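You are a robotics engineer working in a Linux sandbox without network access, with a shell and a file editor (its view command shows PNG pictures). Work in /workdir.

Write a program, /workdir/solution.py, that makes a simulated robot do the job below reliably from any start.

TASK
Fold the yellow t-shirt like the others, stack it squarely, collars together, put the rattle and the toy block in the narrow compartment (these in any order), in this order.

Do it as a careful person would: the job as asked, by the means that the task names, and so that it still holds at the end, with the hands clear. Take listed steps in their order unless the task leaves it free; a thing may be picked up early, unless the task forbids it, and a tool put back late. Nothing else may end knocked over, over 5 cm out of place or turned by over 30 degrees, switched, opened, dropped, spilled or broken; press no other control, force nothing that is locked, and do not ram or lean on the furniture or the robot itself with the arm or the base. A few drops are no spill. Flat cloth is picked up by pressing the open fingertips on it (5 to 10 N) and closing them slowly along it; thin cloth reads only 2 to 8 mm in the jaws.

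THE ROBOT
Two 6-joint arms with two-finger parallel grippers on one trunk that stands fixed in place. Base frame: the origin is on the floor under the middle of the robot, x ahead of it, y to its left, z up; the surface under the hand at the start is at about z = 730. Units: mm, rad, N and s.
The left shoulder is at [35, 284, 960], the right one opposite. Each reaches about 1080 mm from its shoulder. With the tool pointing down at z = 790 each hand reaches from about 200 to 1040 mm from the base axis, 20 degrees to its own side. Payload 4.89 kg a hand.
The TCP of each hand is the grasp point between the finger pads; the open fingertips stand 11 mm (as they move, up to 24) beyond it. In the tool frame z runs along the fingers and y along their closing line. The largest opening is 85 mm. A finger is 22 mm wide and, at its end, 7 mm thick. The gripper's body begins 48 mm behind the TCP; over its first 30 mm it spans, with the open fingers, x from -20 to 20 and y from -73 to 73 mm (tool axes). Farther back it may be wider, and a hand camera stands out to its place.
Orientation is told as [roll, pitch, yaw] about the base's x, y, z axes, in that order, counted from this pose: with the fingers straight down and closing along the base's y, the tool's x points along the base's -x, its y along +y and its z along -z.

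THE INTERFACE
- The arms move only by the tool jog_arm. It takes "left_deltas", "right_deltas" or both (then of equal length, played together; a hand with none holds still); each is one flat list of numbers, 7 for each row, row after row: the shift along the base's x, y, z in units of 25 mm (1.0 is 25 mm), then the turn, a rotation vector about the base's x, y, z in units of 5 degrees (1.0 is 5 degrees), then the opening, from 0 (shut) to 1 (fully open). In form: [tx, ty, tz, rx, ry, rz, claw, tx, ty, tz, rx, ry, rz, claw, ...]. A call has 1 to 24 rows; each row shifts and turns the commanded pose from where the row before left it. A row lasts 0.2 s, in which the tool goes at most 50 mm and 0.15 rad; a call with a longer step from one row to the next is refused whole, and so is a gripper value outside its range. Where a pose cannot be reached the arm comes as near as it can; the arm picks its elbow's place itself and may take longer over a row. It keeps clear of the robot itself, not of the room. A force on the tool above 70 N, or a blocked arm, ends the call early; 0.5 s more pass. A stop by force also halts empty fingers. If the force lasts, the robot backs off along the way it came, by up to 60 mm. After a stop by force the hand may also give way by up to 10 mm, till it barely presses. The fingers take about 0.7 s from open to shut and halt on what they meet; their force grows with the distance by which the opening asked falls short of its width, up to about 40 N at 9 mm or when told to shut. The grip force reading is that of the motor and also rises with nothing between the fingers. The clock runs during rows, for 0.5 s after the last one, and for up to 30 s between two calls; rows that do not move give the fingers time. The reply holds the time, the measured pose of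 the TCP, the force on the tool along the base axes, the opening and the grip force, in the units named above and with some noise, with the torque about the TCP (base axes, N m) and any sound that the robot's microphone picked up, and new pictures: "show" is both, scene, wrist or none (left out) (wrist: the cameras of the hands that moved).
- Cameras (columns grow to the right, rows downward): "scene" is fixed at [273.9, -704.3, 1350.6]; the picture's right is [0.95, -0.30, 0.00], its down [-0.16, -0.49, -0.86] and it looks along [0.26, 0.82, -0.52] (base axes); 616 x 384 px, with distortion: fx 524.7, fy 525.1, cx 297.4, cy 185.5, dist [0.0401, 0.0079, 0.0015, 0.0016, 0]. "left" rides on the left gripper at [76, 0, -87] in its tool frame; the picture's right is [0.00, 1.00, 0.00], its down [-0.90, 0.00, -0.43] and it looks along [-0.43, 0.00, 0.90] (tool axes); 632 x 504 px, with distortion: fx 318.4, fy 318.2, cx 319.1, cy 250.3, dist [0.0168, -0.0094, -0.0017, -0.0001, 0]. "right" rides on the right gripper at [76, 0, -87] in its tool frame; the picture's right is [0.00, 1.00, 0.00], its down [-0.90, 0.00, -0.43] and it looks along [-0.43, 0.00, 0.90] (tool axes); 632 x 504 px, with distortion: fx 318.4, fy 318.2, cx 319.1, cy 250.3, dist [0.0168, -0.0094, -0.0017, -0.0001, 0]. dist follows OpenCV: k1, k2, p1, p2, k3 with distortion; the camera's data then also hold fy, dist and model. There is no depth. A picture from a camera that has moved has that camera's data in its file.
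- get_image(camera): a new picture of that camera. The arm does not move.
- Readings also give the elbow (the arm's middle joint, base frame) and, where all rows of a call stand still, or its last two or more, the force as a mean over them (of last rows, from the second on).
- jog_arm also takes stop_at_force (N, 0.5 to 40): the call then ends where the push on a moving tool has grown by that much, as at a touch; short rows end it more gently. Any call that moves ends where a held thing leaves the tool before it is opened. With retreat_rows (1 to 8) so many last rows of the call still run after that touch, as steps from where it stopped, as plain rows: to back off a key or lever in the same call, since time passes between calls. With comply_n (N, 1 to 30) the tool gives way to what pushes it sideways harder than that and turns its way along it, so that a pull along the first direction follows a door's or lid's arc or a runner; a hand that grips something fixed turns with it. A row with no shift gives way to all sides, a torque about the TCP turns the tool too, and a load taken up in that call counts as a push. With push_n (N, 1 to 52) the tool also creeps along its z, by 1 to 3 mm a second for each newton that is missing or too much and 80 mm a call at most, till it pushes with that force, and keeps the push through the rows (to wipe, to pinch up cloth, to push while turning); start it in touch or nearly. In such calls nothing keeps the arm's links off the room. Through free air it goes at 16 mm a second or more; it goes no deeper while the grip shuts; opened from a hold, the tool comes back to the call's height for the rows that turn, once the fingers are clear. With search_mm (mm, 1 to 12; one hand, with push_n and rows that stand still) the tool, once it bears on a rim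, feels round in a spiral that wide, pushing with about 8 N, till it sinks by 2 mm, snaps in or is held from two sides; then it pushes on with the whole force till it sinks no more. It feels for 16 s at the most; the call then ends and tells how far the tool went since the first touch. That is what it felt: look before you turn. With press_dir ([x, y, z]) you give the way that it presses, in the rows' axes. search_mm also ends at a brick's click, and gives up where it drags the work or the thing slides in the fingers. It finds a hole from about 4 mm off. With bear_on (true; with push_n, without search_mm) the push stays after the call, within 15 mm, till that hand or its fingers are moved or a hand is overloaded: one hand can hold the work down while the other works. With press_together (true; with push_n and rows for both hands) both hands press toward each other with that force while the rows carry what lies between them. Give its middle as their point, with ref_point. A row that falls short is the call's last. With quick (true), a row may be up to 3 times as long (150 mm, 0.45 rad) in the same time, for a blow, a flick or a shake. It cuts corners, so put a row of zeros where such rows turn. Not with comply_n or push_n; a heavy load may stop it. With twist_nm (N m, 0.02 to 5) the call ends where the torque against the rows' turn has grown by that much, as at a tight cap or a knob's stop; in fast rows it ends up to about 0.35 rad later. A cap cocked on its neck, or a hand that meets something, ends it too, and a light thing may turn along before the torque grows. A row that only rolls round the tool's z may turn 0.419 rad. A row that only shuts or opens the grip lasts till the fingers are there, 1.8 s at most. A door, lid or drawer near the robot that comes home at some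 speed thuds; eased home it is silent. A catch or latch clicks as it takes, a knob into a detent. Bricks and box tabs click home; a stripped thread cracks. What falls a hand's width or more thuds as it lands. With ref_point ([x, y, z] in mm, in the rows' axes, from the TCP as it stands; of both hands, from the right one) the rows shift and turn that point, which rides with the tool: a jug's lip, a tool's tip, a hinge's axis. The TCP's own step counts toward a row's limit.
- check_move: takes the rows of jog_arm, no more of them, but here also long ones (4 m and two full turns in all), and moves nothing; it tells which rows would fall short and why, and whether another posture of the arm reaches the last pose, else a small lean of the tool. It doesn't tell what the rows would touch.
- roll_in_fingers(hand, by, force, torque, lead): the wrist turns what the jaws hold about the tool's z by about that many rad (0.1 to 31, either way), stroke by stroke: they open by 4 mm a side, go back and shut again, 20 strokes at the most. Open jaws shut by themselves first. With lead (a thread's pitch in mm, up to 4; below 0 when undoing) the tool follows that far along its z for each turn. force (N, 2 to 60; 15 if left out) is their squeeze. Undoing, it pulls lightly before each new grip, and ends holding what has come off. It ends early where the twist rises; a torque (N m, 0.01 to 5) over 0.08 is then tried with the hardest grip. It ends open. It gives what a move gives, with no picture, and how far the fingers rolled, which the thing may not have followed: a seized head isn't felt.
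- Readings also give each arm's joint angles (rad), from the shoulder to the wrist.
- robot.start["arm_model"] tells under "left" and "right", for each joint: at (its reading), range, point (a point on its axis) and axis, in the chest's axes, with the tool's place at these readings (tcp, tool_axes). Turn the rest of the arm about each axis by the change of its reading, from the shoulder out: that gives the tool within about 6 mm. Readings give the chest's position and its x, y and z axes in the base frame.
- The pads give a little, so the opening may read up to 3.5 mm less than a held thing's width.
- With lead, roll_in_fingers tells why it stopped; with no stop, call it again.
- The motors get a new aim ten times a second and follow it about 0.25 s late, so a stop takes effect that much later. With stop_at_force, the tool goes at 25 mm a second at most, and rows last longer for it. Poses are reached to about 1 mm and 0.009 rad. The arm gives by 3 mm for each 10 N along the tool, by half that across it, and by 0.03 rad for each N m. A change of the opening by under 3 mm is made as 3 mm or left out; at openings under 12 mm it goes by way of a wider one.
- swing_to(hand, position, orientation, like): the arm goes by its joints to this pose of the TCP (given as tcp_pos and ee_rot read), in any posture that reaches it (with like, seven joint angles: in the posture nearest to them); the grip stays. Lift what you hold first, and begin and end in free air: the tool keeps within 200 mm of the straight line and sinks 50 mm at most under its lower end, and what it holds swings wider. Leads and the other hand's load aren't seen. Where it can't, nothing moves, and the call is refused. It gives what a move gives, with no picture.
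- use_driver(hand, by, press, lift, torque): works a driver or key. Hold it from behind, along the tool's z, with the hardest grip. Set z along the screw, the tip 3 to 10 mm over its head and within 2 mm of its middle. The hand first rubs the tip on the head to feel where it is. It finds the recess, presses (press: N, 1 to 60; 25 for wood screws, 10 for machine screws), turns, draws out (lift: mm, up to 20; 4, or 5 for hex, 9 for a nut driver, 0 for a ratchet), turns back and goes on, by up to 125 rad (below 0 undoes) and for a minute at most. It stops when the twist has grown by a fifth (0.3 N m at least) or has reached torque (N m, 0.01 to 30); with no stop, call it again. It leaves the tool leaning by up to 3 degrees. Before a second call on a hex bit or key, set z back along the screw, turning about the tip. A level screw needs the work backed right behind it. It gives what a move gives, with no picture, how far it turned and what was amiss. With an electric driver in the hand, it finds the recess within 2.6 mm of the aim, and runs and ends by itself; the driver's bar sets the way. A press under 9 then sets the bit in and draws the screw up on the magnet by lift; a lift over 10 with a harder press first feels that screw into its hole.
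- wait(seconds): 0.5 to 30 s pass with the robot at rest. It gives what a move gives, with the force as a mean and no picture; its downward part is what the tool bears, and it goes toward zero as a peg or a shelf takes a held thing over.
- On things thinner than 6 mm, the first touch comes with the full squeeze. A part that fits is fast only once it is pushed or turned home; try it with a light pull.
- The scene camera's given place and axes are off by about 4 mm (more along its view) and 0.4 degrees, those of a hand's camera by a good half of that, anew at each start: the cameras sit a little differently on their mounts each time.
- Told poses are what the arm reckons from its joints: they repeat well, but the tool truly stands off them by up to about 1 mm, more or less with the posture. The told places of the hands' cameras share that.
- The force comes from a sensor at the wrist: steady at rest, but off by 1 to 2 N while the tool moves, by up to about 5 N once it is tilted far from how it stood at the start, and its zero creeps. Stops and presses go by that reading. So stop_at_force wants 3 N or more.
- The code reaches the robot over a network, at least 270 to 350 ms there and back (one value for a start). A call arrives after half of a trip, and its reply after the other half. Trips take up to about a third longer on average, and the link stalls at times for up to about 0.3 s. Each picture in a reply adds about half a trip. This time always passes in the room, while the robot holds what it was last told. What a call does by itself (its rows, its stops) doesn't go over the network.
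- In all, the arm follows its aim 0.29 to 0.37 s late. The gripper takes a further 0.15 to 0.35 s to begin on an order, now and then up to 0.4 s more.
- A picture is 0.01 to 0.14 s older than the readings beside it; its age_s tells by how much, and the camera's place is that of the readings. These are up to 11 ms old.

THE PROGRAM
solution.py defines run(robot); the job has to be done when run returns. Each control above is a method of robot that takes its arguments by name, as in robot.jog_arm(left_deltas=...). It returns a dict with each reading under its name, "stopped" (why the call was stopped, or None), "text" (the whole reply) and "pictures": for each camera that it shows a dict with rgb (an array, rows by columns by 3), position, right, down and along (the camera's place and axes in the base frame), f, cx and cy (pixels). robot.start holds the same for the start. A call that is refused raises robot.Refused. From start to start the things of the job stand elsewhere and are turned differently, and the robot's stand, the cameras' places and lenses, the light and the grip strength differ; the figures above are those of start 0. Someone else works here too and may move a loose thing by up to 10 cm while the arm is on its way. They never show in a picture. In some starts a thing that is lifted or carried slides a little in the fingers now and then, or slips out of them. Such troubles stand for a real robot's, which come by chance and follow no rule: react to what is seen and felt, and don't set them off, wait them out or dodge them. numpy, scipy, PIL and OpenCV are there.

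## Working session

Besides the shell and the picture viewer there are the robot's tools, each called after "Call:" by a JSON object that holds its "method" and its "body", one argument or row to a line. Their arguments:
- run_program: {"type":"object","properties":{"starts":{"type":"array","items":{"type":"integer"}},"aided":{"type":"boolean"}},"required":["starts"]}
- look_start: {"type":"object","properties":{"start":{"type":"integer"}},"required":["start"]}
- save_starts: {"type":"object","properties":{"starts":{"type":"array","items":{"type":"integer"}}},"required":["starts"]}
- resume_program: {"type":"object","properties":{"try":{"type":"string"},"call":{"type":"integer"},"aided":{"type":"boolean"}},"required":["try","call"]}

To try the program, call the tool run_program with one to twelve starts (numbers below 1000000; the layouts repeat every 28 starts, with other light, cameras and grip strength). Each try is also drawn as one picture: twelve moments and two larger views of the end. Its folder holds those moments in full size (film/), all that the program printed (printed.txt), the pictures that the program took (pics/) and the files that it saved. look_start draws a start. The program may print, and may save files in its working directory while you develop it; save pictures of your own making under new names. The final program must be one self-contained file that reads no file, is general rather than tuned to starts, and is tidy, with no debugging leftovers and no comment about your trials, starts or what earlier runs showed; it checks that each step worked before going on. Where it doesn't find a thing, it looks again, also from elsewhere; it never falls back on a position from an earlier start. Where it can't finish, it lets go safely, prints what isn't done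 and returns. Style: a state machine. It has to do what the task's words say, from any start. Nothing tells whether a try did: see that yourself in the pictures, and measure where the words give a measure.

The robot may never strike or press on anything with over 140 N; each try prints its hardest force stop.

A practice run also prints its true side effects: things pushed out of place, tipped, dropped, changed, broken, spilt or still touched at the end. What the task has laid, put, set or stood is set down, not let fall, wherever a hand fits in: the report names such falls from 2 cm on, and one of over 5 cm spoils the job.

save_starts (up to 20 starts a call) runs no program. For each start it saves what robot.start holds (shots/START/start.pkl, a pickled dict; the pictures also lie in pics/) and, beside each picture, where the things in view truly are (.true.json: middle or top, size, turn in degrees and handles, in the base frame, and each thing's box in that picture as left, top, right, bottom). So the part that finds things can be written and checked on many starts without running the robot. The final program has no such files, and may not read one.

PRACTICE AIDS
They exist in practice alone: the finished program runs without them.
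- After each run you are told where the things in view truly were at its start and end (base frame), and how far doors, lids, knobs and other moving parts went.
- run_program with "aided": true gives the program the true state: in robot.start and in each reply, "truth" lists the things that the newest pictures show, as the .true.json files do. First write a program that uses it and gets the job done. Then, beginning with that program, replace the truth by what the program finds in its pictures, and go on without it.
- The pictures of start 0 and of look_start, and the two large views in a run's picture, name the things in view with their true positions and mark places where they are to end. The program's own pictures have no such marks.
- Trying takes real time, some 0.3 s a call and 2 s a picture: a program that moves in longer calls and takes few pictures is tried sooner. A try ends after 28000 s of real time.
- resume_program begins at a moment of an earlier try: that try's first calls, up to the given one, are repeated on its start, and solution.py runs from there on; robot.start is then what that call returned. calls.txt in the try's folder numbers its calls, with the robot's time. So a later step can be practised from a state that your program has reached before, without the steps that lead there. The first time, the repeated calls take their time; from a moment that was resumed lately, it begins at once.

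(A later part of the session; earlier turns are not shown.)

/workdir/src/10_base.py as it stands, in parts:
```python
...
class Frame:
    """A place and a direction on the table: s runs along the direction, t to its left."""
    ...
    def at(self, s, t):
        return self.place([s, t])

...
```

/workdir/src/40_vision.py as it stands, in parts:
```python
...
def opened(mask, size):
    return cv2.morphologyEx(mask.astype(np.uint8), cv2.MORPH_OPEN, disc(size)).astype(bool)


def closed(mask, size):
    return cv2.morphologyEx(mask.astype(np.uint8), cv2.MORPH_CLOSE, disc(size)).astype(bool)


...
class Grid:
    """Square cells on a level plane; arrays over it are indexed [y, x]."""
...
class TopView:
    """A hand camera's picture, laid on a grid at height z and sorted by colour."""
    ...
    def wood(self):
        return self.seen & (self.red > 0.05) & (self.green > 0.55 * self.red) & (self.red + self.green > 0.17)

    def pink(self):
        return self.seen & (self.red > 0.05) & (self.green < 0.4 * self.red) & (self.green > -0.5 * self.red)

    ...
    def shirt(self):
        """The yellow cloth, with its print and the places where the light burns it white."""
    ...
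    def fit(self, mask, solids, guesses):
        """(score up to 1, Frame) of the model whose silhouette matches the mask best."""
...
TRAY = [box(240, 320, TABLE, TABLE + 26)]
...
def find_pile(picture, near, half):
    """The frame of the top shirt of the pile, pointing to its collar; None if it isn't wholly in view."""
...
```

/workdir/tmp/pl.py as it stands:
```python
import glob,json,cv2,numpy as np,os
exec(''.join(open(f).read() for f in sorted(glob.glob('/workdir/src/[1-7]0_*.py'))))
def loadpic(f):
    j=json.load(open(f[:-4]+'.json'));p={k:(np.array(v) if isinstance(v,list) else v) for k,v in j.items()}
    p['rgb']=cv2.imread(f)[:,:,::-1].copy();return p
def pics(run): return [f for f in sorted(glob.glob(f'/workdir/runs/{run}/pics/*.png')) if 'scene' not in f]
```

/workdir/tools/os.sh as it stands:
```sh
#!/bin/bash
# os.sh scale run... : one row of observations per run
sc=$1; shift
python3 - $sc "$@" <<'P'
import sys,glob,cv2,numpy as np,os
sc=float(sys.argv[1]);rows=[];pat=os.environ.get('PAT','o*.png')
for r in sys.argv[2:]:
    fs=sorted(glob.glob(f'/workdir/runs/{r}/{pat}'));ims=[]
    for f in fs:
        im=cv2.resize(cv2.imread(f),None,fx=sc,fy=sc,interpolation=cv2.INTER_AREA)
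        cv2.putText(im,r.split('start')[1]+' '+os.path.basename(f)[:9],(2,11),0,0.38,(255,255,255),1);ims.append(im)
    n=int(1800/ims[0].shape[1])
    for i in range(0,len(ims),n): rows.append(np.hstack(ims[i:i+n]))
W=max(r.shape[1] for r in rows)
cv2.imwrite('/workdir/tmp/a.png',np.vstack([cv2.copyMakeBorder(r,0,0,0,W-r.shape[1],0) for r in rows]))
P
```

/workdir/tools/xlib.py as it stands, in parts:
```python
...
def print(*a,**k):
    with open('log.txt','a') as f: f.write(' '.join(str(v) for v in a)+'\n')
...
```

Call:
{"method": "run_program", "body": {
  "starts": [1,3,5,6,7,10,13,19,21,22,27,24],
  "aided": true
}}

```text
start 1: the program ran to its end; ended at 102 s after 40 calls; force stops 0; side effects: none; picture: runs/028_start1/film.png
truly, at the start (base frame, mm): baby t-shirt middle [628.0, -180.0, 753.0], its own corners (two of the hem, then the upper outer ends) [[680.0, -128.0, 765.0], [672.0, -279.0, 732.0], [531.0, -189.0, 731.0], [664.0, -107.0, 757.0]], the middle of its top edge [678.0, -117.0, 732.0], 25% lying open; rattle middle [1045.0, 66.0, 748.0], turned -5.0 degrees; narrow compartment top [864.0, 0.0, 735.0], turned -89.0 degrees; toy block middle [849.0, 222.0, 750.0], turned 108.0 degrees; napkin middle [613.0, 548.0, 748.0], its own corners [[639.0, 569.0, 731.0], [676.0, 503.0, 769.0], [611.0, 511.0, 781.0], [596.0, 637.0, 731.0]], 15% lying open; tealight holder middle [570.0, 800.0, 741.0], turned -90.0 degrees; folded baby t-shirt middle [869.0, -162.0, 765.0], turned -88.0 degrees; folded baby t-shirt middle [865.0, -159.0, 745.0], turned -91.0 degrees; gift tray middle [865.0, -110.0, 743.0], turned -89.0 degrees; walnut block middle [685.0, 758.0, 745.0], turned -90.0 degrees
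truly, at the end (base frame, mm): baby t-shirt middle [628.0, -180.0, 753.0], its own corners (two of the hem, then the upper outer ends) [[680.0, -128.0, 765.0], [672.0, -279.0, 732.0], [531.0, -189.0, 731.0], [664.0, -107.0, 757.0]], the middle of its top edge [678.0, -117.0, 732.0], 25% lying open; rattle middle [1045.0, 66.0, 748.0], turned -5.0 degrees; narrow compartment top [864.0, 0.0, 735.0], turned -89.0 degrees; toy block middle [849.0, 222.0, 750.0], turned 108.0 degrees; boxwood sprig middle [843.0, 690.0, 798.0], turned -90.0 degrees; pink spray rose middle [845.0, 753.0, 801.0], turned -90.0 degrees; billy button flower middle [790.0, 723.0, 769.0], turned -90.0 degrees; table number middle [845.0, 818.0, 788.0], turned -90.0 degrees; stem vase middle [790.0, 788.0, 770.0], turned -90.0 degrees; stem rack middle [815.0, 758.0, 745.0], turned -90.0 degrees; walnut block middle [685.0, 758.0, 745.0], turned -90.0 degrees; square plate middle [850.0, 540.0, 738.0], turned -90.0 degrees; napkin middle [613.0, 548.0, 748.0], its own corners [[639.0, 569.0, 731.0], [676.0, 503.0, 769.0], [611.0, 511.0, 781.0], [596.0, 637.0, 731.0]], 15% lying open; leaflet middle [1079.0, 640.0, 863.0], turned -90.0 degrees; tealight holder middle [570.0, 800.0, 741.0], turned -90.0 degrees
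!! SURVEY the tray with the pile isn't found
!! SURVEY the tray with the pile isn't found

start 3: the program ran to its end; ended at 101 s after 40 calls; force stops 0; side effects: none; picture: runs/028_start3/film.png
truly, at the start (base frame, mm): baby t-shirt middle [574.0, -260.0, 753.0], its own corners (two of the hem, then the upper outer ends) [[626.0, -208.0, 765.0], [618.0, -359.0, 732.0], [477.0, -268.0, 731.0], [610.0, -187.0, 757.0]], the middle of its top edge [624.0, -197.0, 732.0], 25% lying open; rattle middle [896.0, 131.0, 748.0], turned -24.0 degrees; narrow compartment top [832.0, -116.0, 735.0], turned -83.0 degrees; toy block middle [733.0, 136.0, 750.0], turned -23.0 degrees; napkin middle [563.0, 448.0, 748.0], its own corners [[588.0, 469.0, 731.0], [626.0, 403.0, 769.0], [561.0, 411.0, 781.0], [546.0, 537.0, 731.0]], 15% lying open; folded baby t-shirt middle [854.0, -276.0, 765.0], turned -82.0 degrees; folded baby t-shirt middle [851.0, -269.0, 745.0], turned -85.0 degrees; gift tray middle [845.0, -225.0, 743.0], turned -83.0 degrees; square plate middle [800.0, 440.0, 738.0], turned -90.0 degrees; boxwood sprig middle [793.0, 591.0, 798.0], turned -90.0 degrees
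truly, at the end (base frame, mm): baby t-shirt middle [574.0, -260.0, 753.0], its own corners (two of the hem, then the upper outer ends) [[626.0, -208.0, 765.0], [618.0, -359.0, 732.0], [477.0, -268.0, 731.0], [610.0, -187.0, 757.0]], the middle of its top edge [624.0, -197.0, 732.0], 25% lying open; rattle middle [896.0, 131.0, 748.0], turned -24.0 degrees; narrow compartment top [832.0, -116.0, 735.0], turned -83.0 degrees; toy block middle [733.0, 136.0, 750.0], turned -23.0 degrees; pink spray rose middle [795.0, 653.0, 801.0], turned -90.0 degrees; boxwood sprig middle [793.0, 591.0, 798.0], turned -90.0 degrees; table number middle [795.0, 718.0, 788.0], turned -90.0 degrees; billy button flower middle [739.0, 623.0, 769.0], turned -90.0 degrees; stem vase middle [740.0, 688.0, 770.0], turned -90.0 degrees; stem rack middle [765.0, 658.0, 745.0], turned -90.0 degrees; walnut block middle [635.0, 658.0, 745.0], turned -90.0 degrees; leaflet middle [1029.0, 540.0, 863.0], turned -90.0 degrees; square plate middle [800.0, 440.0, 738.0], turned -90.0 degrees; tealight holder middle [520.0, 700.0, 741.0], turned -90.0 degrees; napkin middle [563.0, 448.0, 748.0], its own corners [[588.0, 469.0, 731.0], [626.0, 403.0, 769.0], [561.0, 411.0, 781.0], [546.0, 537.0, 731.0]], 15% lying open
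!! SURVEY the tray with the pile isn't found
!! SURVEY the tray with the pile isn't found

start 5: the program ran to its end; ended at 418 s after 155 calls; force stops 0; side effects: none; picture: runs/028_start5/film.png
truly, at the start (base frame, mm): baby t-shirt middle [553.0, -290.0, 753.0], its own corners (two of the hem, then the upper outer ends) [[606.0, -238.0, 765.0], [596.0, -389.0, 732.0], [456.0, -296.0, 731.0], [590.0, -217.0, 757.0]], the middle of its top edge [604.0, -227.0, 732.0], 25% lying open; rattle middle [981.0, 45.0, 748.0], turned -3.0 degrees; narrow compartment top [810.0, -156.0, 735.0], turned -76.0 degrees; toy block middle [802.0, 258.0, 750.0], turned -26.0 degrees; napkin middle [563.0, 448.0, 748.0], its own corners [[589.0, 469.0, 731.0], [626.0, 403.0, 769.0], [561.0, 411.0, 781.0], [546.0, 537.0, 731.0]], 15% lying open; square plate middle [800.0, 440.0, 738.0], turned -90.0 degrees; folded baby t-shirt middle [852.0, -312.0, 765.0], turned -74.0 degrees; folded baby t-shirt middle [849.0, -304.0, 745.0], turned -77.0 degrees; gift tray middle [837.0, -263.0, 743.0], turned -76.0 degrees
truly, at the end (base frame, mm): baby t-shirt middle [849.0, -318.0, 789.0], its own corners (two of the hem, then the upper outer ends) [[897.0, -230.0, 787.0], [921.0, -350.0, 782.0], [863.0, -291.0, 783.0], [892.0, -352.0, 791.0]], the middle of its top edge [941.0, -307.0, 775.0], 29% lying open; rattle middle [856.0, -146.0, 753.0], turned -78.0 degrees; narrow compartment top [807.0, -156.0, 735.0], turned -76.0 degrees; toy block middle [743.0, -173.0, 755.0], turned -75.0 degrees; tealight holder middle [520.0, 700.0, 741.0], turned -90.0 degrees; walnut block middle [635.0, 658.0, 745.0], turned -90.0 degrees; napkin middle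 [563.0, 448.0, 748.0], its own corners [[589.0, 469.0, 731.0], [626.0, 403.0, 769.0], [561.0, 411.0, 781.0], [546.0, 537.0, 731.0]], 15% lying open
The job is done.

start 6: the program ran to its end; ended at 99 s after 40 calls; force stops 0; side effects: none; picture: runs/028_start6/film.png
truly, at the start (base frame, mm): baby t-shirt middle [532.0, -231.0, 753.0], its own corners (two of the hem, then the upper outer ends) [[581.0, -176.0, 765.0], [581.0, -328.0, 732.0], [435.0, -244.0, 731.0], [564.0, -156.0, 757.0]], the middle of its top edge [578.0, -165.0, 732.0], 25% lying open; rattle middle [958.0, 7.0, 748.0], turned 14.0 degrees; narrow compartment top [803.0, -183.0, 735.0], turned -93.0 degrees; toy block middle [858.0, 224.0, 750.0], turned -136.0 degrees; folded baby t-shirt middle [797.0, -345.0, 765.0], turned -92.0 degrees; folded baby t-shirt middle [794.0, -344.0, 745.0], turned -95.0 degrees; gift tray middle [797.0, -293.0, 743.0], turned -93.0 degrees; napkin middle [513.0, 498.0, 748.0], its own corners [[539.0, 519.0, 731.0], [576.0, 453.0, 769.0], [511.0, 461.0, 781.0], [496.0, 587.0, 731.0]], 15% lying open
truly, at the end (base frame, mm): baby t-shirt middle [532.0, -231.0, 753.0], its own corners (two of the hem, then the upper outer ends) [[581.0, -176.0, 765.0], [581.0, -328.0, 732.0], [435.0, -244.0, 731.0], [564.0, -156.0, 757.0]], the middle of its top edge [578.0, -165.0, 732.0], 25% lying open; rattle middle [958.0, 7.0, 748.0], turned 14.0 degrees; narrow compartment top [803.0, -183.0, 735.0], turned -93.0 degrees; toy block middle [858.0, 224.0, 750.0], turned -136.0 degrees; pink spray rose middle [745.0, 703.0, 801.0], turned -90.0 degrees; boxwood sprig middle [743.0, 640.0, 798.0], turned -90.0 degrees; billy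 button flower middle [690.0, 673.0, 769.0], turned -90.0 degrees; table number middle [745.0, 768.0, 788.0], turned -90.0 degrees; stem vase middle [690.0, 738.0, 770.0], turned -90.0 degrees; leaflet middle [979.0, 590.0, 863.0], turned -90.0 degrees; stem rack middle [715.0, 708.0, 745.0], turned -90.0 degrees; square plate middle [750.0, 490.0, 738.0], turned -90.0 degrees; walnut block middle [585.0, 708.0, 745.0], turned -90.0 degrees; napkin middle [513.0, 498.0, 748.0], its own corners [[539.0, 519.0, 731.0], [576.0, 453.0, 769.0], [511.0, 461.0, 781.0], [496.0, 587.0, 731.0]], 15% lying open
!! SURVEY the tray with the pile isn't found
!! SURVEY the tray with the pile isn't found

start 7: the program ran to its end; ended at 578 s after 198 calls; force stops 0; side effects: gift tray was pushed out of place; baby tee is still touched; picture: runs/028_start7/film.png
truly, at the start (base frame, mm): baby t-shirt middle [408.0, 216.0, 753.0], its own corners (two of the hem, then the upper outer ends) [[452.0, 276.0, 765.0], [466.0, 125.0, 732.0], [313.0, 194.0, 731.0], [433.0, 294.0, 757.0]], the middle of its top edge [448.0, 287.0, 732.0], 25% lying open; rattle middle [677.0, 362.0, 748.0], turned -4.0 degrees; narrow compartment top [705.0, 217.0, 735.0], turned -88.0 degrees; toy block middle [895.0, 265.0, 750.0], turned 92.0 degrees; folded baby t-shirt middle [713.0, 56.0, 765.0], turned -87.0 degrees; folded baby t-shirt middle [710.0, 59.0, 745.0], turned -90.0 degrees; gift tray middle [709.0, 107.0, 743.0], turned -88.0 degrees
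truly, at the end (base frame, mm): baby t-shirt middle [411.0, 227.0, 744.0], its own corners (two of the hem, then the upper outer ends) [[319.0, 202.0, 732.0], [438.0, 91.0, 732.0], [357.0, 82.0, 733.0], [426.0, 439.0, 742.0]], the middle of its top edge [399.0, 267.0, 731.0], 38% lying open; rattle middle [675.0, 388.0, 748.0], turned -3.0 degrees; narrow compartment top [828.0, 220.0, 735.0], turned -91.0 degrees; toy block middle [882.0, 366.0, 750.0], turned 90.0 degrees; folded baby t-shirt middle [825.0, 61.0, 745.0], turned -92.0 degrees
!! CHECK_STACK the folded shirt has the wrong size

start 10: the program ran to its end; ended at 666 s after 206 calls; force stops 0; side effects: gift tray was pushed out of place; picture: runs/028_start10/film.png
truly, at the start (base frame, mm): baby t-shirt middle [616.0, -183.0, 753.0], its own corners (two of the hem, then the upper outer ends) [[672.0, -135.0, 765.0], [652.0, -285.0, 732.0], [519.0, -183.0, 731.0], [658.0, -113.0, 757.0]], the middle of its top edge [670.0, -123.0, 732.0], 25% lying open; rattle middle [1030.0, -59.0, 748.0], turned 26.0 degrees; narrow compartment top [892.0, -196.0, 735.0], turned -98.0 degrees; toy block middle [828.0, 105.0, 750.0], turned -79.0 degrees; folded baby t-shirt middle [873.0, -356.0, 765.0], turned -96.0 degrees; folded baby t-shirt middle [869.0, -359.0, 745.0], turned -99.0 degrees; napkin middle [613.0, 448.0, 748.0], its own corners [[638.0, 469.0, 731.0], [676.0, 403.0, 769.0], [611.0, 411.0, 781.0], [596.0, 537.0, 731.0]], 15% lying open
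truly, at the end (base frame, mm): baby t-shirt middle [658.0, 23.0, 736.0], its own corners (two of the hem, then the upper outer ends) [[778.0, 168.0, 732.0], [839.0, -63.0, 737.0], [590.0, -172.0, 736.0], [580.0, 174.0, 759.0]], the middle of its top edge [518.0, 25.0, 732.0], 83% lying open; rattle middle [1030.0, -59.0, 748.0], turned 26.0 degrees; narrow compartment top [928.0, -197.0, 735.0], turned -90.0 degrees; toy block middle [879.0, 246.0, 750.0], turned -80.0 degrees; napkin middle [613.0, 448.0, 748.0], its own corners [[638.0, 469.0, 731.0], [676.0, 403.0, 769.0], [611.0, 411.0, 781.0], [596.0, 537.0, 731.0]], 15% lying open; square plate middle [850.0, 440.0, 738.0], turned -90.0 degrees; gift tray middle [928.0, -307.0, 743.0], turned -90.0 degrees; folded baby t-shirt middle [927.0, -356.0, 745.0], turned -91.0 degrees
!! CHECK_STACK the shirt's front isn't on top

start 13: the program ran to its end; ended at 454 s after 164 calls; force stops 0; side effects: none; picture: runs/028_start13/film.png
truly, at the start (base frame, mm): baby t-shirt middle [581.0, -261.0, 753.0], its own corners (two of the hem, then the upper outer ends) [[625.0, -202.0, 765.0], [639.0, -352.0, 732.0], [486.0, -282.0, 731.0], [607.0, -183.0, 757.0]], the middle of its top edge [621.0, -191.0, 732.0], 25% lying open; rattle middle [982.0, 3.0, 748.0], turned 22.0 degrees; narrow compartment top [848.0, -159.0, 735.0], turned -91.0 degrees; toy block middle [830.0, 96.0, 750.0], turned -25.0 degrees; folded baby t-shirt middle [847.0, -321.0, 765.0], turned -90.0 degrees; napkin middle [563.0, 448.0, 748.0], its own corners [[588.0, 469.0, 731.0], [626.0, 403.0, 769.0], [561.0, 411.0, 781.0], [546.0, 537.0, 731.0]], 15% lying open; folded baby t-shirt middle [844.0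, -319.0, 745.0], turned -93.0 degrees
truly, at the end (base frame, mm): baby t-shirt middle [840.0, -325.0, 789.0], its own corners (two of the hem, then the upper outer ends) [[905.0, -292.0, 780.0], [907.0, -386.0, 783.0], [862.0, -281.0, 793.0], [867.0, -360.0, 786.0]], the middle of its top edge [931.0, -330.0, 777.0], 28% lying open; rattle middle [896.0, -160.0, 753.0], turned -92.0 degrees; narrow compartment top [848.0, -159.0, 735.0], turned -91.0 degrees; toy block middle [779.0, -159.0, 755.0], turned -91.0 degrees; napkin middle [563.0, 448.0, 748.0], its own corners [[588.0, 469.0, 731.0], [626.0, 403.0, 769.0], [561.0, 411.0, 781.0], [546.0, 537.0, 731.0]], 15% lying open
The job is done.

start 19: the program ran to its end; ended at 821 s after 279 calls; force stops 0; side effects: none; picture: runs/028_start19/film.png
truly, at the start (base frame, mm): baby t-shirt middle [620.0, -177.0, 753.0], its own corners (two of the hem, then the upper outer ends) [[683.0, -139.0, 765.0], [638.0, -284.0, 732.0], [524.0, -160.0, 731.0], [673.0, -115.0, 757.0]], the middle of its top edge [684.0, -128.0, 732.0], 25% lying open; rattle middle [866.0, 22.0, 748.0], turned 0.0 degrees; narrow compartment top [894.0, -197.0, 735.0], turned -79.0 degrees; toy block middle [1073.0, 182.0, 750.0], turned 163.0 degrees; napkin middle [613.0, 448.0, 748.0], its own corners [[638.0, 469.0, 731.0], [676.0, 403.0, 769.0], [611.0, 411.0, 781.0], [596.0, 537.0, 731.0]], 15% lying open; square plate middle [850.0, 440.0, 738.0], turned -90.0 degrees; folded baby t-shirt middle [926.0, -356.0, 765.0], turned -78.0 degrees; folded baby t-shirt middle [923.0, -347.0, 745.0], turned -81.0 degrees; gift tray middle [914.0, -305.0, 743.0], turned -79.0 degrees; boxwood sprig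 middle [843.0, 591.0, 798.0], turned -90.0 degrees; billy button flower middle [789.0, 623.0, 769.0], turned -90.0 degrees
truly, at the end (base frame, mm): baby t-shirt middle [917.0, -361.0, 792.0], its own corners (two of the hem, then the upper outer ends) [[950.0, -302.0, 778.0], [986.0, -394.0, 777.0], [944.0, -309.0, 798.0], [956.0, -372.0, 791.0]], the middle of its top edge [1006.0, -351.0, 777.0], 27% lying open; rattle middle [936.0, -197.0, 753.0], turned -94.0 degrees; narrow compartment top [888.0, -201.0, 735.0], turned -79.0 degrees; toy block middle [822.0, -218.0, 755.0], turned 101.0 degrees
!! FOLD_SIDES there is no free way for a hand
!! LAY_FLAT the cloth was missed
The job is done.

start 21: the program ran to its end; ended at 391 s after 133 calls; force stops 0; side effects: none; picture: runs/028_start21/film.png
truly, at the start (base frame, mm): baby t-shirt middle [516.0, -337.0, 753.0], its own corners (two of the hem, then the upper outer ends) [[565.0, -281.0, 765.0], [567.0, -433.0, 732.0], [420.0, -352.0, 731.0], [548.0, -262.0, 757.0]], the middle of its top edge [562.0, -270.0, 732.0], 25% lying open; rattle middle [804.0, 62.0, 748.0], turned -26.0 degrees; narrow compartment top [758.0, -215.0, 735.0], turned -77.0 degrees; toy block middle [940.0, 146.0, 750.0], turned 131.0 degrees; folded baby t-shirt middle [797.0, -372.0, 765.0], turned -76.0 degrees; folded baby t-shirt middle [794.0, -364.0, 745.0], turned -78.0 degrees; gift tray middle [783.0, -322.0, 743.0], turned -77.0 degrees; napkin middle [513.0, 398.0, 748.0], its own corners [[539.0, 419.0, 731.0], [576.0, 353.0, 769.0], [511.0, 361.0, 781.0], [496.0, 487.0, 731.0]], 15% lying open
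truly, at the end (base frame, mm): baby t-shirt middle [798.0, -381.0, 790.0], its own corners (two of the hem, then the upper outer ends) [[854.0, -288.0, 789.0], [862.0, -418.0, 787.0], [820.0, -355.0, 793.0], [821.0, -404.0, 788.0]], the middle of its top edge [893.0, -372.0, 773.0], 29% lying open; rattle middle [804.0, -204.0, 753.0], turned -78.0 degrees; narrow compartment top [758.0, -215.0, 735.0], turned -77.0 degrees; toy block middle [692.0, -230.0, 755.0], turned 104.0 degrees; tealight holder middle [470.0, 650.0, 741.0], turned -90.0 degrees; walnut block middle [585.0, 608.0, 745.0], turned -90.0 degrees
The job is done.

start 22: the program ran to its end; ended at 397 s after 132 calls; force stops 0; side effects: none; picture: runs/028_start22/film.png
truly, at the start (base frame, mm): baby t-shirt middle [340.0, -156.0, 753.0], its own corners (two of the hem, then the upper outer ends) [[390.0, -102.0, 765.0], [388.0, -253.0, 732.0], [243.0, -168.0, 731.0], [373.0, -82.0, 757.0]], the middle of its top edge [387.0, -91.0, 732.0], 25% lying open; rattle middle [573.0, 106.0, 748.0], turned -14.0 degrees; narrow compartment top [558.0, -56.0, 735.0], turned -92.0 degrees; toy block middle [803.0, 82.0, 750.0], turned -178.0 degrees; folded baby t-shirt middle [555.0, -217.0, 765.0], turned -91.0 degrees; folded baby t-shirt middle [551.0, -216.0, 745.0], turned -93.0 degrees; gift tray middle [554.0, -166.0, 743.0], turned -92.0 degrees
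truly, at the end (base frame, mm): baby t-shirt middle [477.0, 214.0, 737.0], its own corners (two of the hem, then the upper outer ends) [[518.0, 424.0, 738.0], [342.0, 297.0, 732.0], [440.0, 48.0, 734.0], [373.0, 210.0, 747.0]], the middle of its top edge [545.0, 83.0, 736.0], 61% lying open; rattle middle [665.0, 165.0, 748.0], turned -12.0 degrees; narrow compartment top [558.0, -56.0, 735.0], turned -92.0 degrees; toy block middle [803.0, 82.0, 750.0], turned -178.0 degrees; folded baby t-shirt middle [555.0, -217.0, 765.0], turned -91.0 degrees; folded baby t-shirt middle [551.0, -216.0, 745.0], turned -93.0 degrees; gift tray middle [554.0, -166.0, 743.0], turned -92.0 degrees
!! FOLD_SIDES a hand fell short of its aim

start 27: the program ran to its end; ended at 561 s after 183 calls; force stops 0; side effects: gift tray was pushed out of place; picture: runs/028_start27/film.png
truly, at the start (base frame, mm): baby t-shirt middle [411.0, 226.0, 753.0], its own corners (two of the hem, then the upper outer ends) [[465.0, 277.0, 765.0], [451.0, 126.0, 732.0], [313.0, 222.0, 731.0], [450.0, 298.0, 757.0]], the middle of its top edge [463.0, 288.0, 732.0], 25% lying open; rattle middle [708.0, 533.0, 748.0], turned -30.0 degrees; narrow compartment top [722.0, 319.0, 735.0], turned -104.0 degrees; toy block middle [807.0, 583.0, 750.0], turned 111.0 degrees; folded baby t-shirt middle [687.0, 162.0, 765.0], turned -103.0 degrees; folded baby t-shirt middle [683.0, 158.0, 745.0], turned -105.0 degrees; gift tray middle [696.0, 213.0, 743.0], turned -104.0 degrees
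truly, at the end (base frame, mm): baby t-shirt middle [461.0, 258.0, 736.0], its own corners (two of the hem, then the upper outer ends) [[585.0, 408.0, 733.0], [647.0, 164.0, 741.0], [389.0, 61.0, 731.0], [393.0, 426.0, 756.0]], the middle of its top edge [317.0, 259.0, 732.0], 86% lying open; rattle middle [708.0, 533.0, 748.0], turned -30.0 degrees; narrow compartment top [815.0, 323.0, 735.0], turned -91.0 degrees; toy block middle [807.0, 583.0, 750.0], turned 111.0 degrees; folded baby t-shirt middle [815.0, 161.0, 765.0], turned -90.0 degrees; folded baby t-shirt middle [812.0, 163.0, 745.0], turned -92.0 degrees; gift tray middle [813.0, 213.0, 743.0], turned -91.0 degrees
!! CHECK_STACK the folded shirt has the wrong size

start 24: the program ran to its end; ended at 401 s after 135 calls; force stops 1, the hardest at 84 N; side effects: gift tray was pushed out of place; picture: runs/028_start24/film.png
truly, at the start (base frame, mm): baby t-shirt middle [405.0, -134.0, 753.0], its own corners (two of the hem, then the upper outer ends) [[458.0, -83.0, 765.0], [448.0, -234.0, 732.0], [308.0, -141.0, 731.0], [442.0, -62.0, 757.0]], the middle of its top edge [456.0, -72.0, 732.0], 25% lying open; rattle middle [908.0, -42.0, 748.0], turned -11.0 degrees; narrow compartment top [659.0, -77.0, 735.0], turned -88.0 degrees; toy block middle [914.0, 67.0, 750.0], turned 15.0 degrees; folded baby t-shirt middle [666.0, -238.0, 765.0], turned -87.0 degrees; folded baby t-shirt middle [663.0, -234.0, 745.0], turned -90.0 degrees; gift tray middle [662.0, -187.0, 743.0], turned -88.0 degrees
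truly, at the end (base frame, mm): baby t-shirt middle [548.0, -119.0, 787.0], its own corners (two of the hem, then the upper outer ends) [[574.0, -49.0, 779.0], [624.0, -116.0, 777.0], [551.0, -80.0, 789.0], [592.0, -146.0, 786.0]], the middle of its top edge [624.0, -74.0, 757.0], 28% lying open; rattle middle [908.0, -42.0, 748.0], turned -11.0 degrees; narrow compartment top [452.0, 36.0, 735.0], turned -54.0 degrees; toy block middle [914.0, 67.0, 750.0], turned 15.0 degrees; walnut block middle [485.0, 708.0, 745.0], turned -90.0 degrees; napkin middle [413.0, 498.0, 748.0], its own corners [[439.0, 519.0, 731.0], [476.0, 453.0, 769.0], [411.0, 461.0, 781.0], [396.0, 587.0, 731.0]], 15% lying open; billy button flower middle [590.0, 673.0, 769.0], turned -90.0 degrees; folded baby t-shirt middle [532.0, -108.0, 765.0], turned -53.0 degrees; pink spray rose middle [645.0, 703.0, 801.0], turned -90.0 degrees; boxwood sprig middle [643.0, 640.0, 798.0], turned -90.0 degrees; stem vase middle [590.0, 738.0, 770.0], turned -90.0 degrees; folded baby t-shirt middle [513.0, -89.0, 745.0], turned -60.0 degrees; table number middle [645.0, 768.0, 788.0], turned -90.0 degrees; stem rack middle [615.0, 708.0, 745.0], turned -90.0 degrees; gift tray middle [517.0, -53.0, 743.0], turned -54.0 degrees
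!! CHECK_STACK the shirt's front isn't on top
!! HANG the cloth was missed
!! SPREAD the cloth was missed
!! SPREAD a move was stopped: stopped in row 14 (right hand): the force on the tool passed
```

```bash
cd /workdir && cat > tmp/t2.py <<'E'
exec(open('/workdir/tmp/pl.py').read())
Frame.__repr__ = lambda f: '(%.0f %.0f %.0f)' % (*f.origin, math.degrees(f.angle))
rows=[]
for r,c in (('028_start1',(869,-162)),('028_start3',(854,-276)),('028_start6',(797,-345))):
    ims=[]
    for f in pics(r)[:5]:
        p=loadpic(f);pile=find_pile(p,c,420)
        view=TopView(p,Grid(c,340,2.0));mask = opened(view.wood() | view.pink(), 3)&~view.shirt()
        sc=view.fit(ndimage.binary_fill_holes(closed(mask, 11)), TRAY, [[*pile.at(0,t), pile.angle] for t in (52,-52)]) if pile else None
        print(r,f[-13:],p['position'],pile,sc)
        im=view.rgb.astype(np.uint8)[:,:,::-1].copy();im[mask&~ndimage.binary_erosion(mask)]=(0,0,255);ims.append(im)
    rows.append(np.hstack(ims))
cv2.imwrite('/workdir/tmp/a.png',np.vstack(rows))
E
python3 tmp/t2.py
```

```text
028_start1 /000_left.png [ 311.   615.1 1122.6] None None
028_start1 000_right.png [ 475.  -223.8 1079.9] None None
028_start1 003_right.png [ 713.4 -210.7 1156.2] None None
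028_start1 /007_left.png [ 712.9  242.  1157.9] None None
028_start1 012_right.png [ 569.6 -210.6 1169.6] None None
028_start3 /000_left.png [ 504.   238.7 1081.8] None None
028_start3 000_right.png [ 546.8 -380.2 1092.1] None None
028_start3 004_right.png [ 713.6 -210.1 1156.3] None None
028_start3 /008_left.png [ 714.1  241.3 1158.1] None None
028_start3 012_right.png [ 569.5 -210.8 1169.7] None None
028_start6 /000_left.png [ 542.2  172.8 1117.2] None None
028_start6 000_right.png [ 433.6 -234.4 1142.3] None None
028_start6 004_right.png [ 714.8 -209.3 1156.2] None None
028_start6 /008_left.png [ 713.   240.3 1156.7] None None
028_start6 012_right.png [ 570.3 -210.3 1169.4] (437 -438 -45) (np.float64(0.18006430868167203), (348 -557 -45))
```

View /workdir/tmp/a.png

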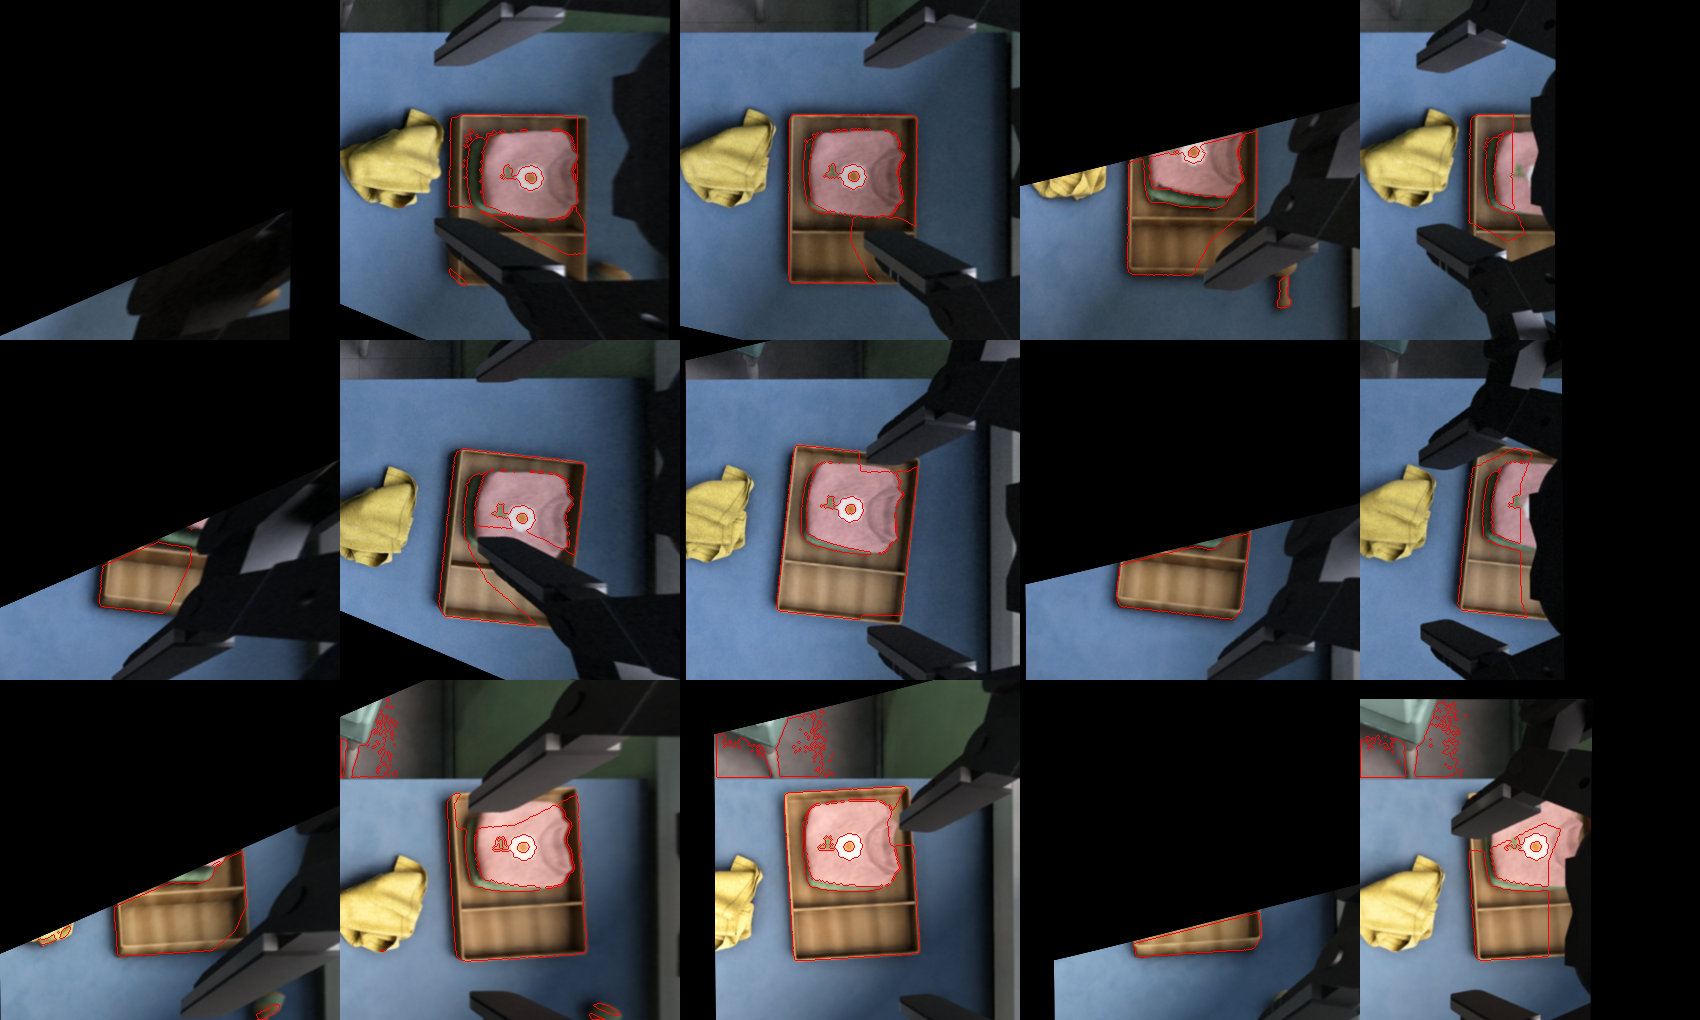

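```bash
cd /workdir && tools/os.sh 0.5 028_start5 028_start13 028_start21 028_start7 028_start27 028_start10 028_start24; for s in 7 27 10 24; do echo "## $s"; grep -A7 "== CHECK_STACK" runs/028_start$s/log.txt | cut -c1-200 | head -12; done
```

```text
## 7
== CHECK_STACK call 117 t=340 real 1088
    truth [697.0, 60.0, 788.0] top 809.0 open 0.29 corners [[636.0, -23.0, 796.0], [789.0, -8.0, 783.0], [757.0, 153.0, 781.0], [630.0, 134.0, 781.0]]
    outline [703.  65.] area 27853 pic 17
    squared  (F(707 67 189) 184.2 181.4)
    shows_print  True
    plan left [627 114 809 y-81 l0] [627 114 835 y-81 l0] [711 127 945 y-81 l0] [731 130 1035 y-81 l0] [807 124 1002 y-85 l0] [807 124 959 y-85 l0] [727 118 894 y-85 l0] [675 114 846 y-85 l0] [639 111
    plan right [639 -3 809 y99 l0] [639 -3 835 y99 l0] [723 10 945 y99 l0] [742 13 1035 y99 l0] [817 7 1002 y95 l0] [817 7 959 y95 l0] [737 0 894 y95 l0] [684 -4 846 y95 l0] [648 -7 812 y95 l0]
    pinch left[626 115 807 y-81 l0] w4.0 right[639 -3 808 y99 l0] w6.5
--
== CHECK_STACK call 129 t=377 real 1297
    truth [704.0, 53.0, 786.0] top 809.0 open 0.32 corners [[637.0, -28.0, 789.0], [785.0, -35.0, 781.0], [765.0, 163.0, 764.0], [632.0, 132.0, 786.0]]
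    outline [708.  58.] area 30445 pic 18
## 27
== CHECK_STACK call 106 t=304 real 1000
    truth [685.0, 164.0, 787.0] top 808.0 open 0.31 corners [[740.0, 63.0, 784.0], [779.0, 230.0, 781.0], [629.0, 251.0, 789.0], [608.0, 99.0, 788.0]]
    outline [696. 165.] area 29277 pic 18
    squared  (F(696 165 170) 181.6 191.3)
  !! Setback the folded shirt has the wrong size | line 1416
== MAKE_ROOM call 109 t=312 real 1012
    plan left [724 369 766 y-13 l0] [807 371 766 y0 l0]
    tray F(817 214 0) pile F(819 162 3) toys {'rattle': F(709 538 240), 'toy block': F(806 582 21)} edges [288. 983.  30.] {'trail': F(420 306 0), 'spread': F(552 270 10), 'flat': F(312 258 0)}
## 10
== CHECK_STACK call 108 t=335 real 1132
    truth [756.0, -298.0, 788.0] top 810.0 open 0.28 corners [[835.0, -376.0, 796.0], [840.0, -224.0, 788.0], [689.0, -226.0, 799.0], [680.0, -371.0, 791.0]]
    outline [ 763. -299.] area 24896 pic 18
    squared  (F(765 -299 177) 171.1 156.8)
    shows_print  False
  !! Setback the shirt's front isn't on top | line 1418
== MAKE_ROOM call 111 t=344 real 1142
    plan right [765 -90 766 y-6 l0] [918 -149 766 y-0 l0]
## 24
== CHECK_STACK call 88 t=264 real 910
    truth [659.0, -242.0, 788.0] top 809.0 open 0.26 corners [[598.0, -312.0, 788.0], [746.0, -311.0, 785.0], [743.0, -172.0, 786.0], [584.0, -176.0, 794.0]]
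    outline [ 666. -239.] area 25929 pic 15
    squared  (F(667 -239 182) 178.6 162.6)
    shows_print  False
  !! Setback the shirt's front isn't on top | line 1418
== MAKE_ROOM call 91 t=274 real 920
    tray F(662 -187 2) pile F(666 -238 4) toys {'toy block': F(913 69 15), 'rattle': F(905 -42 260)} edges [ 284.  983. -349.] {'trail': F(416 -1 0), 'spread': F(560 215 20), 'flat': F(320 143 0)}
```

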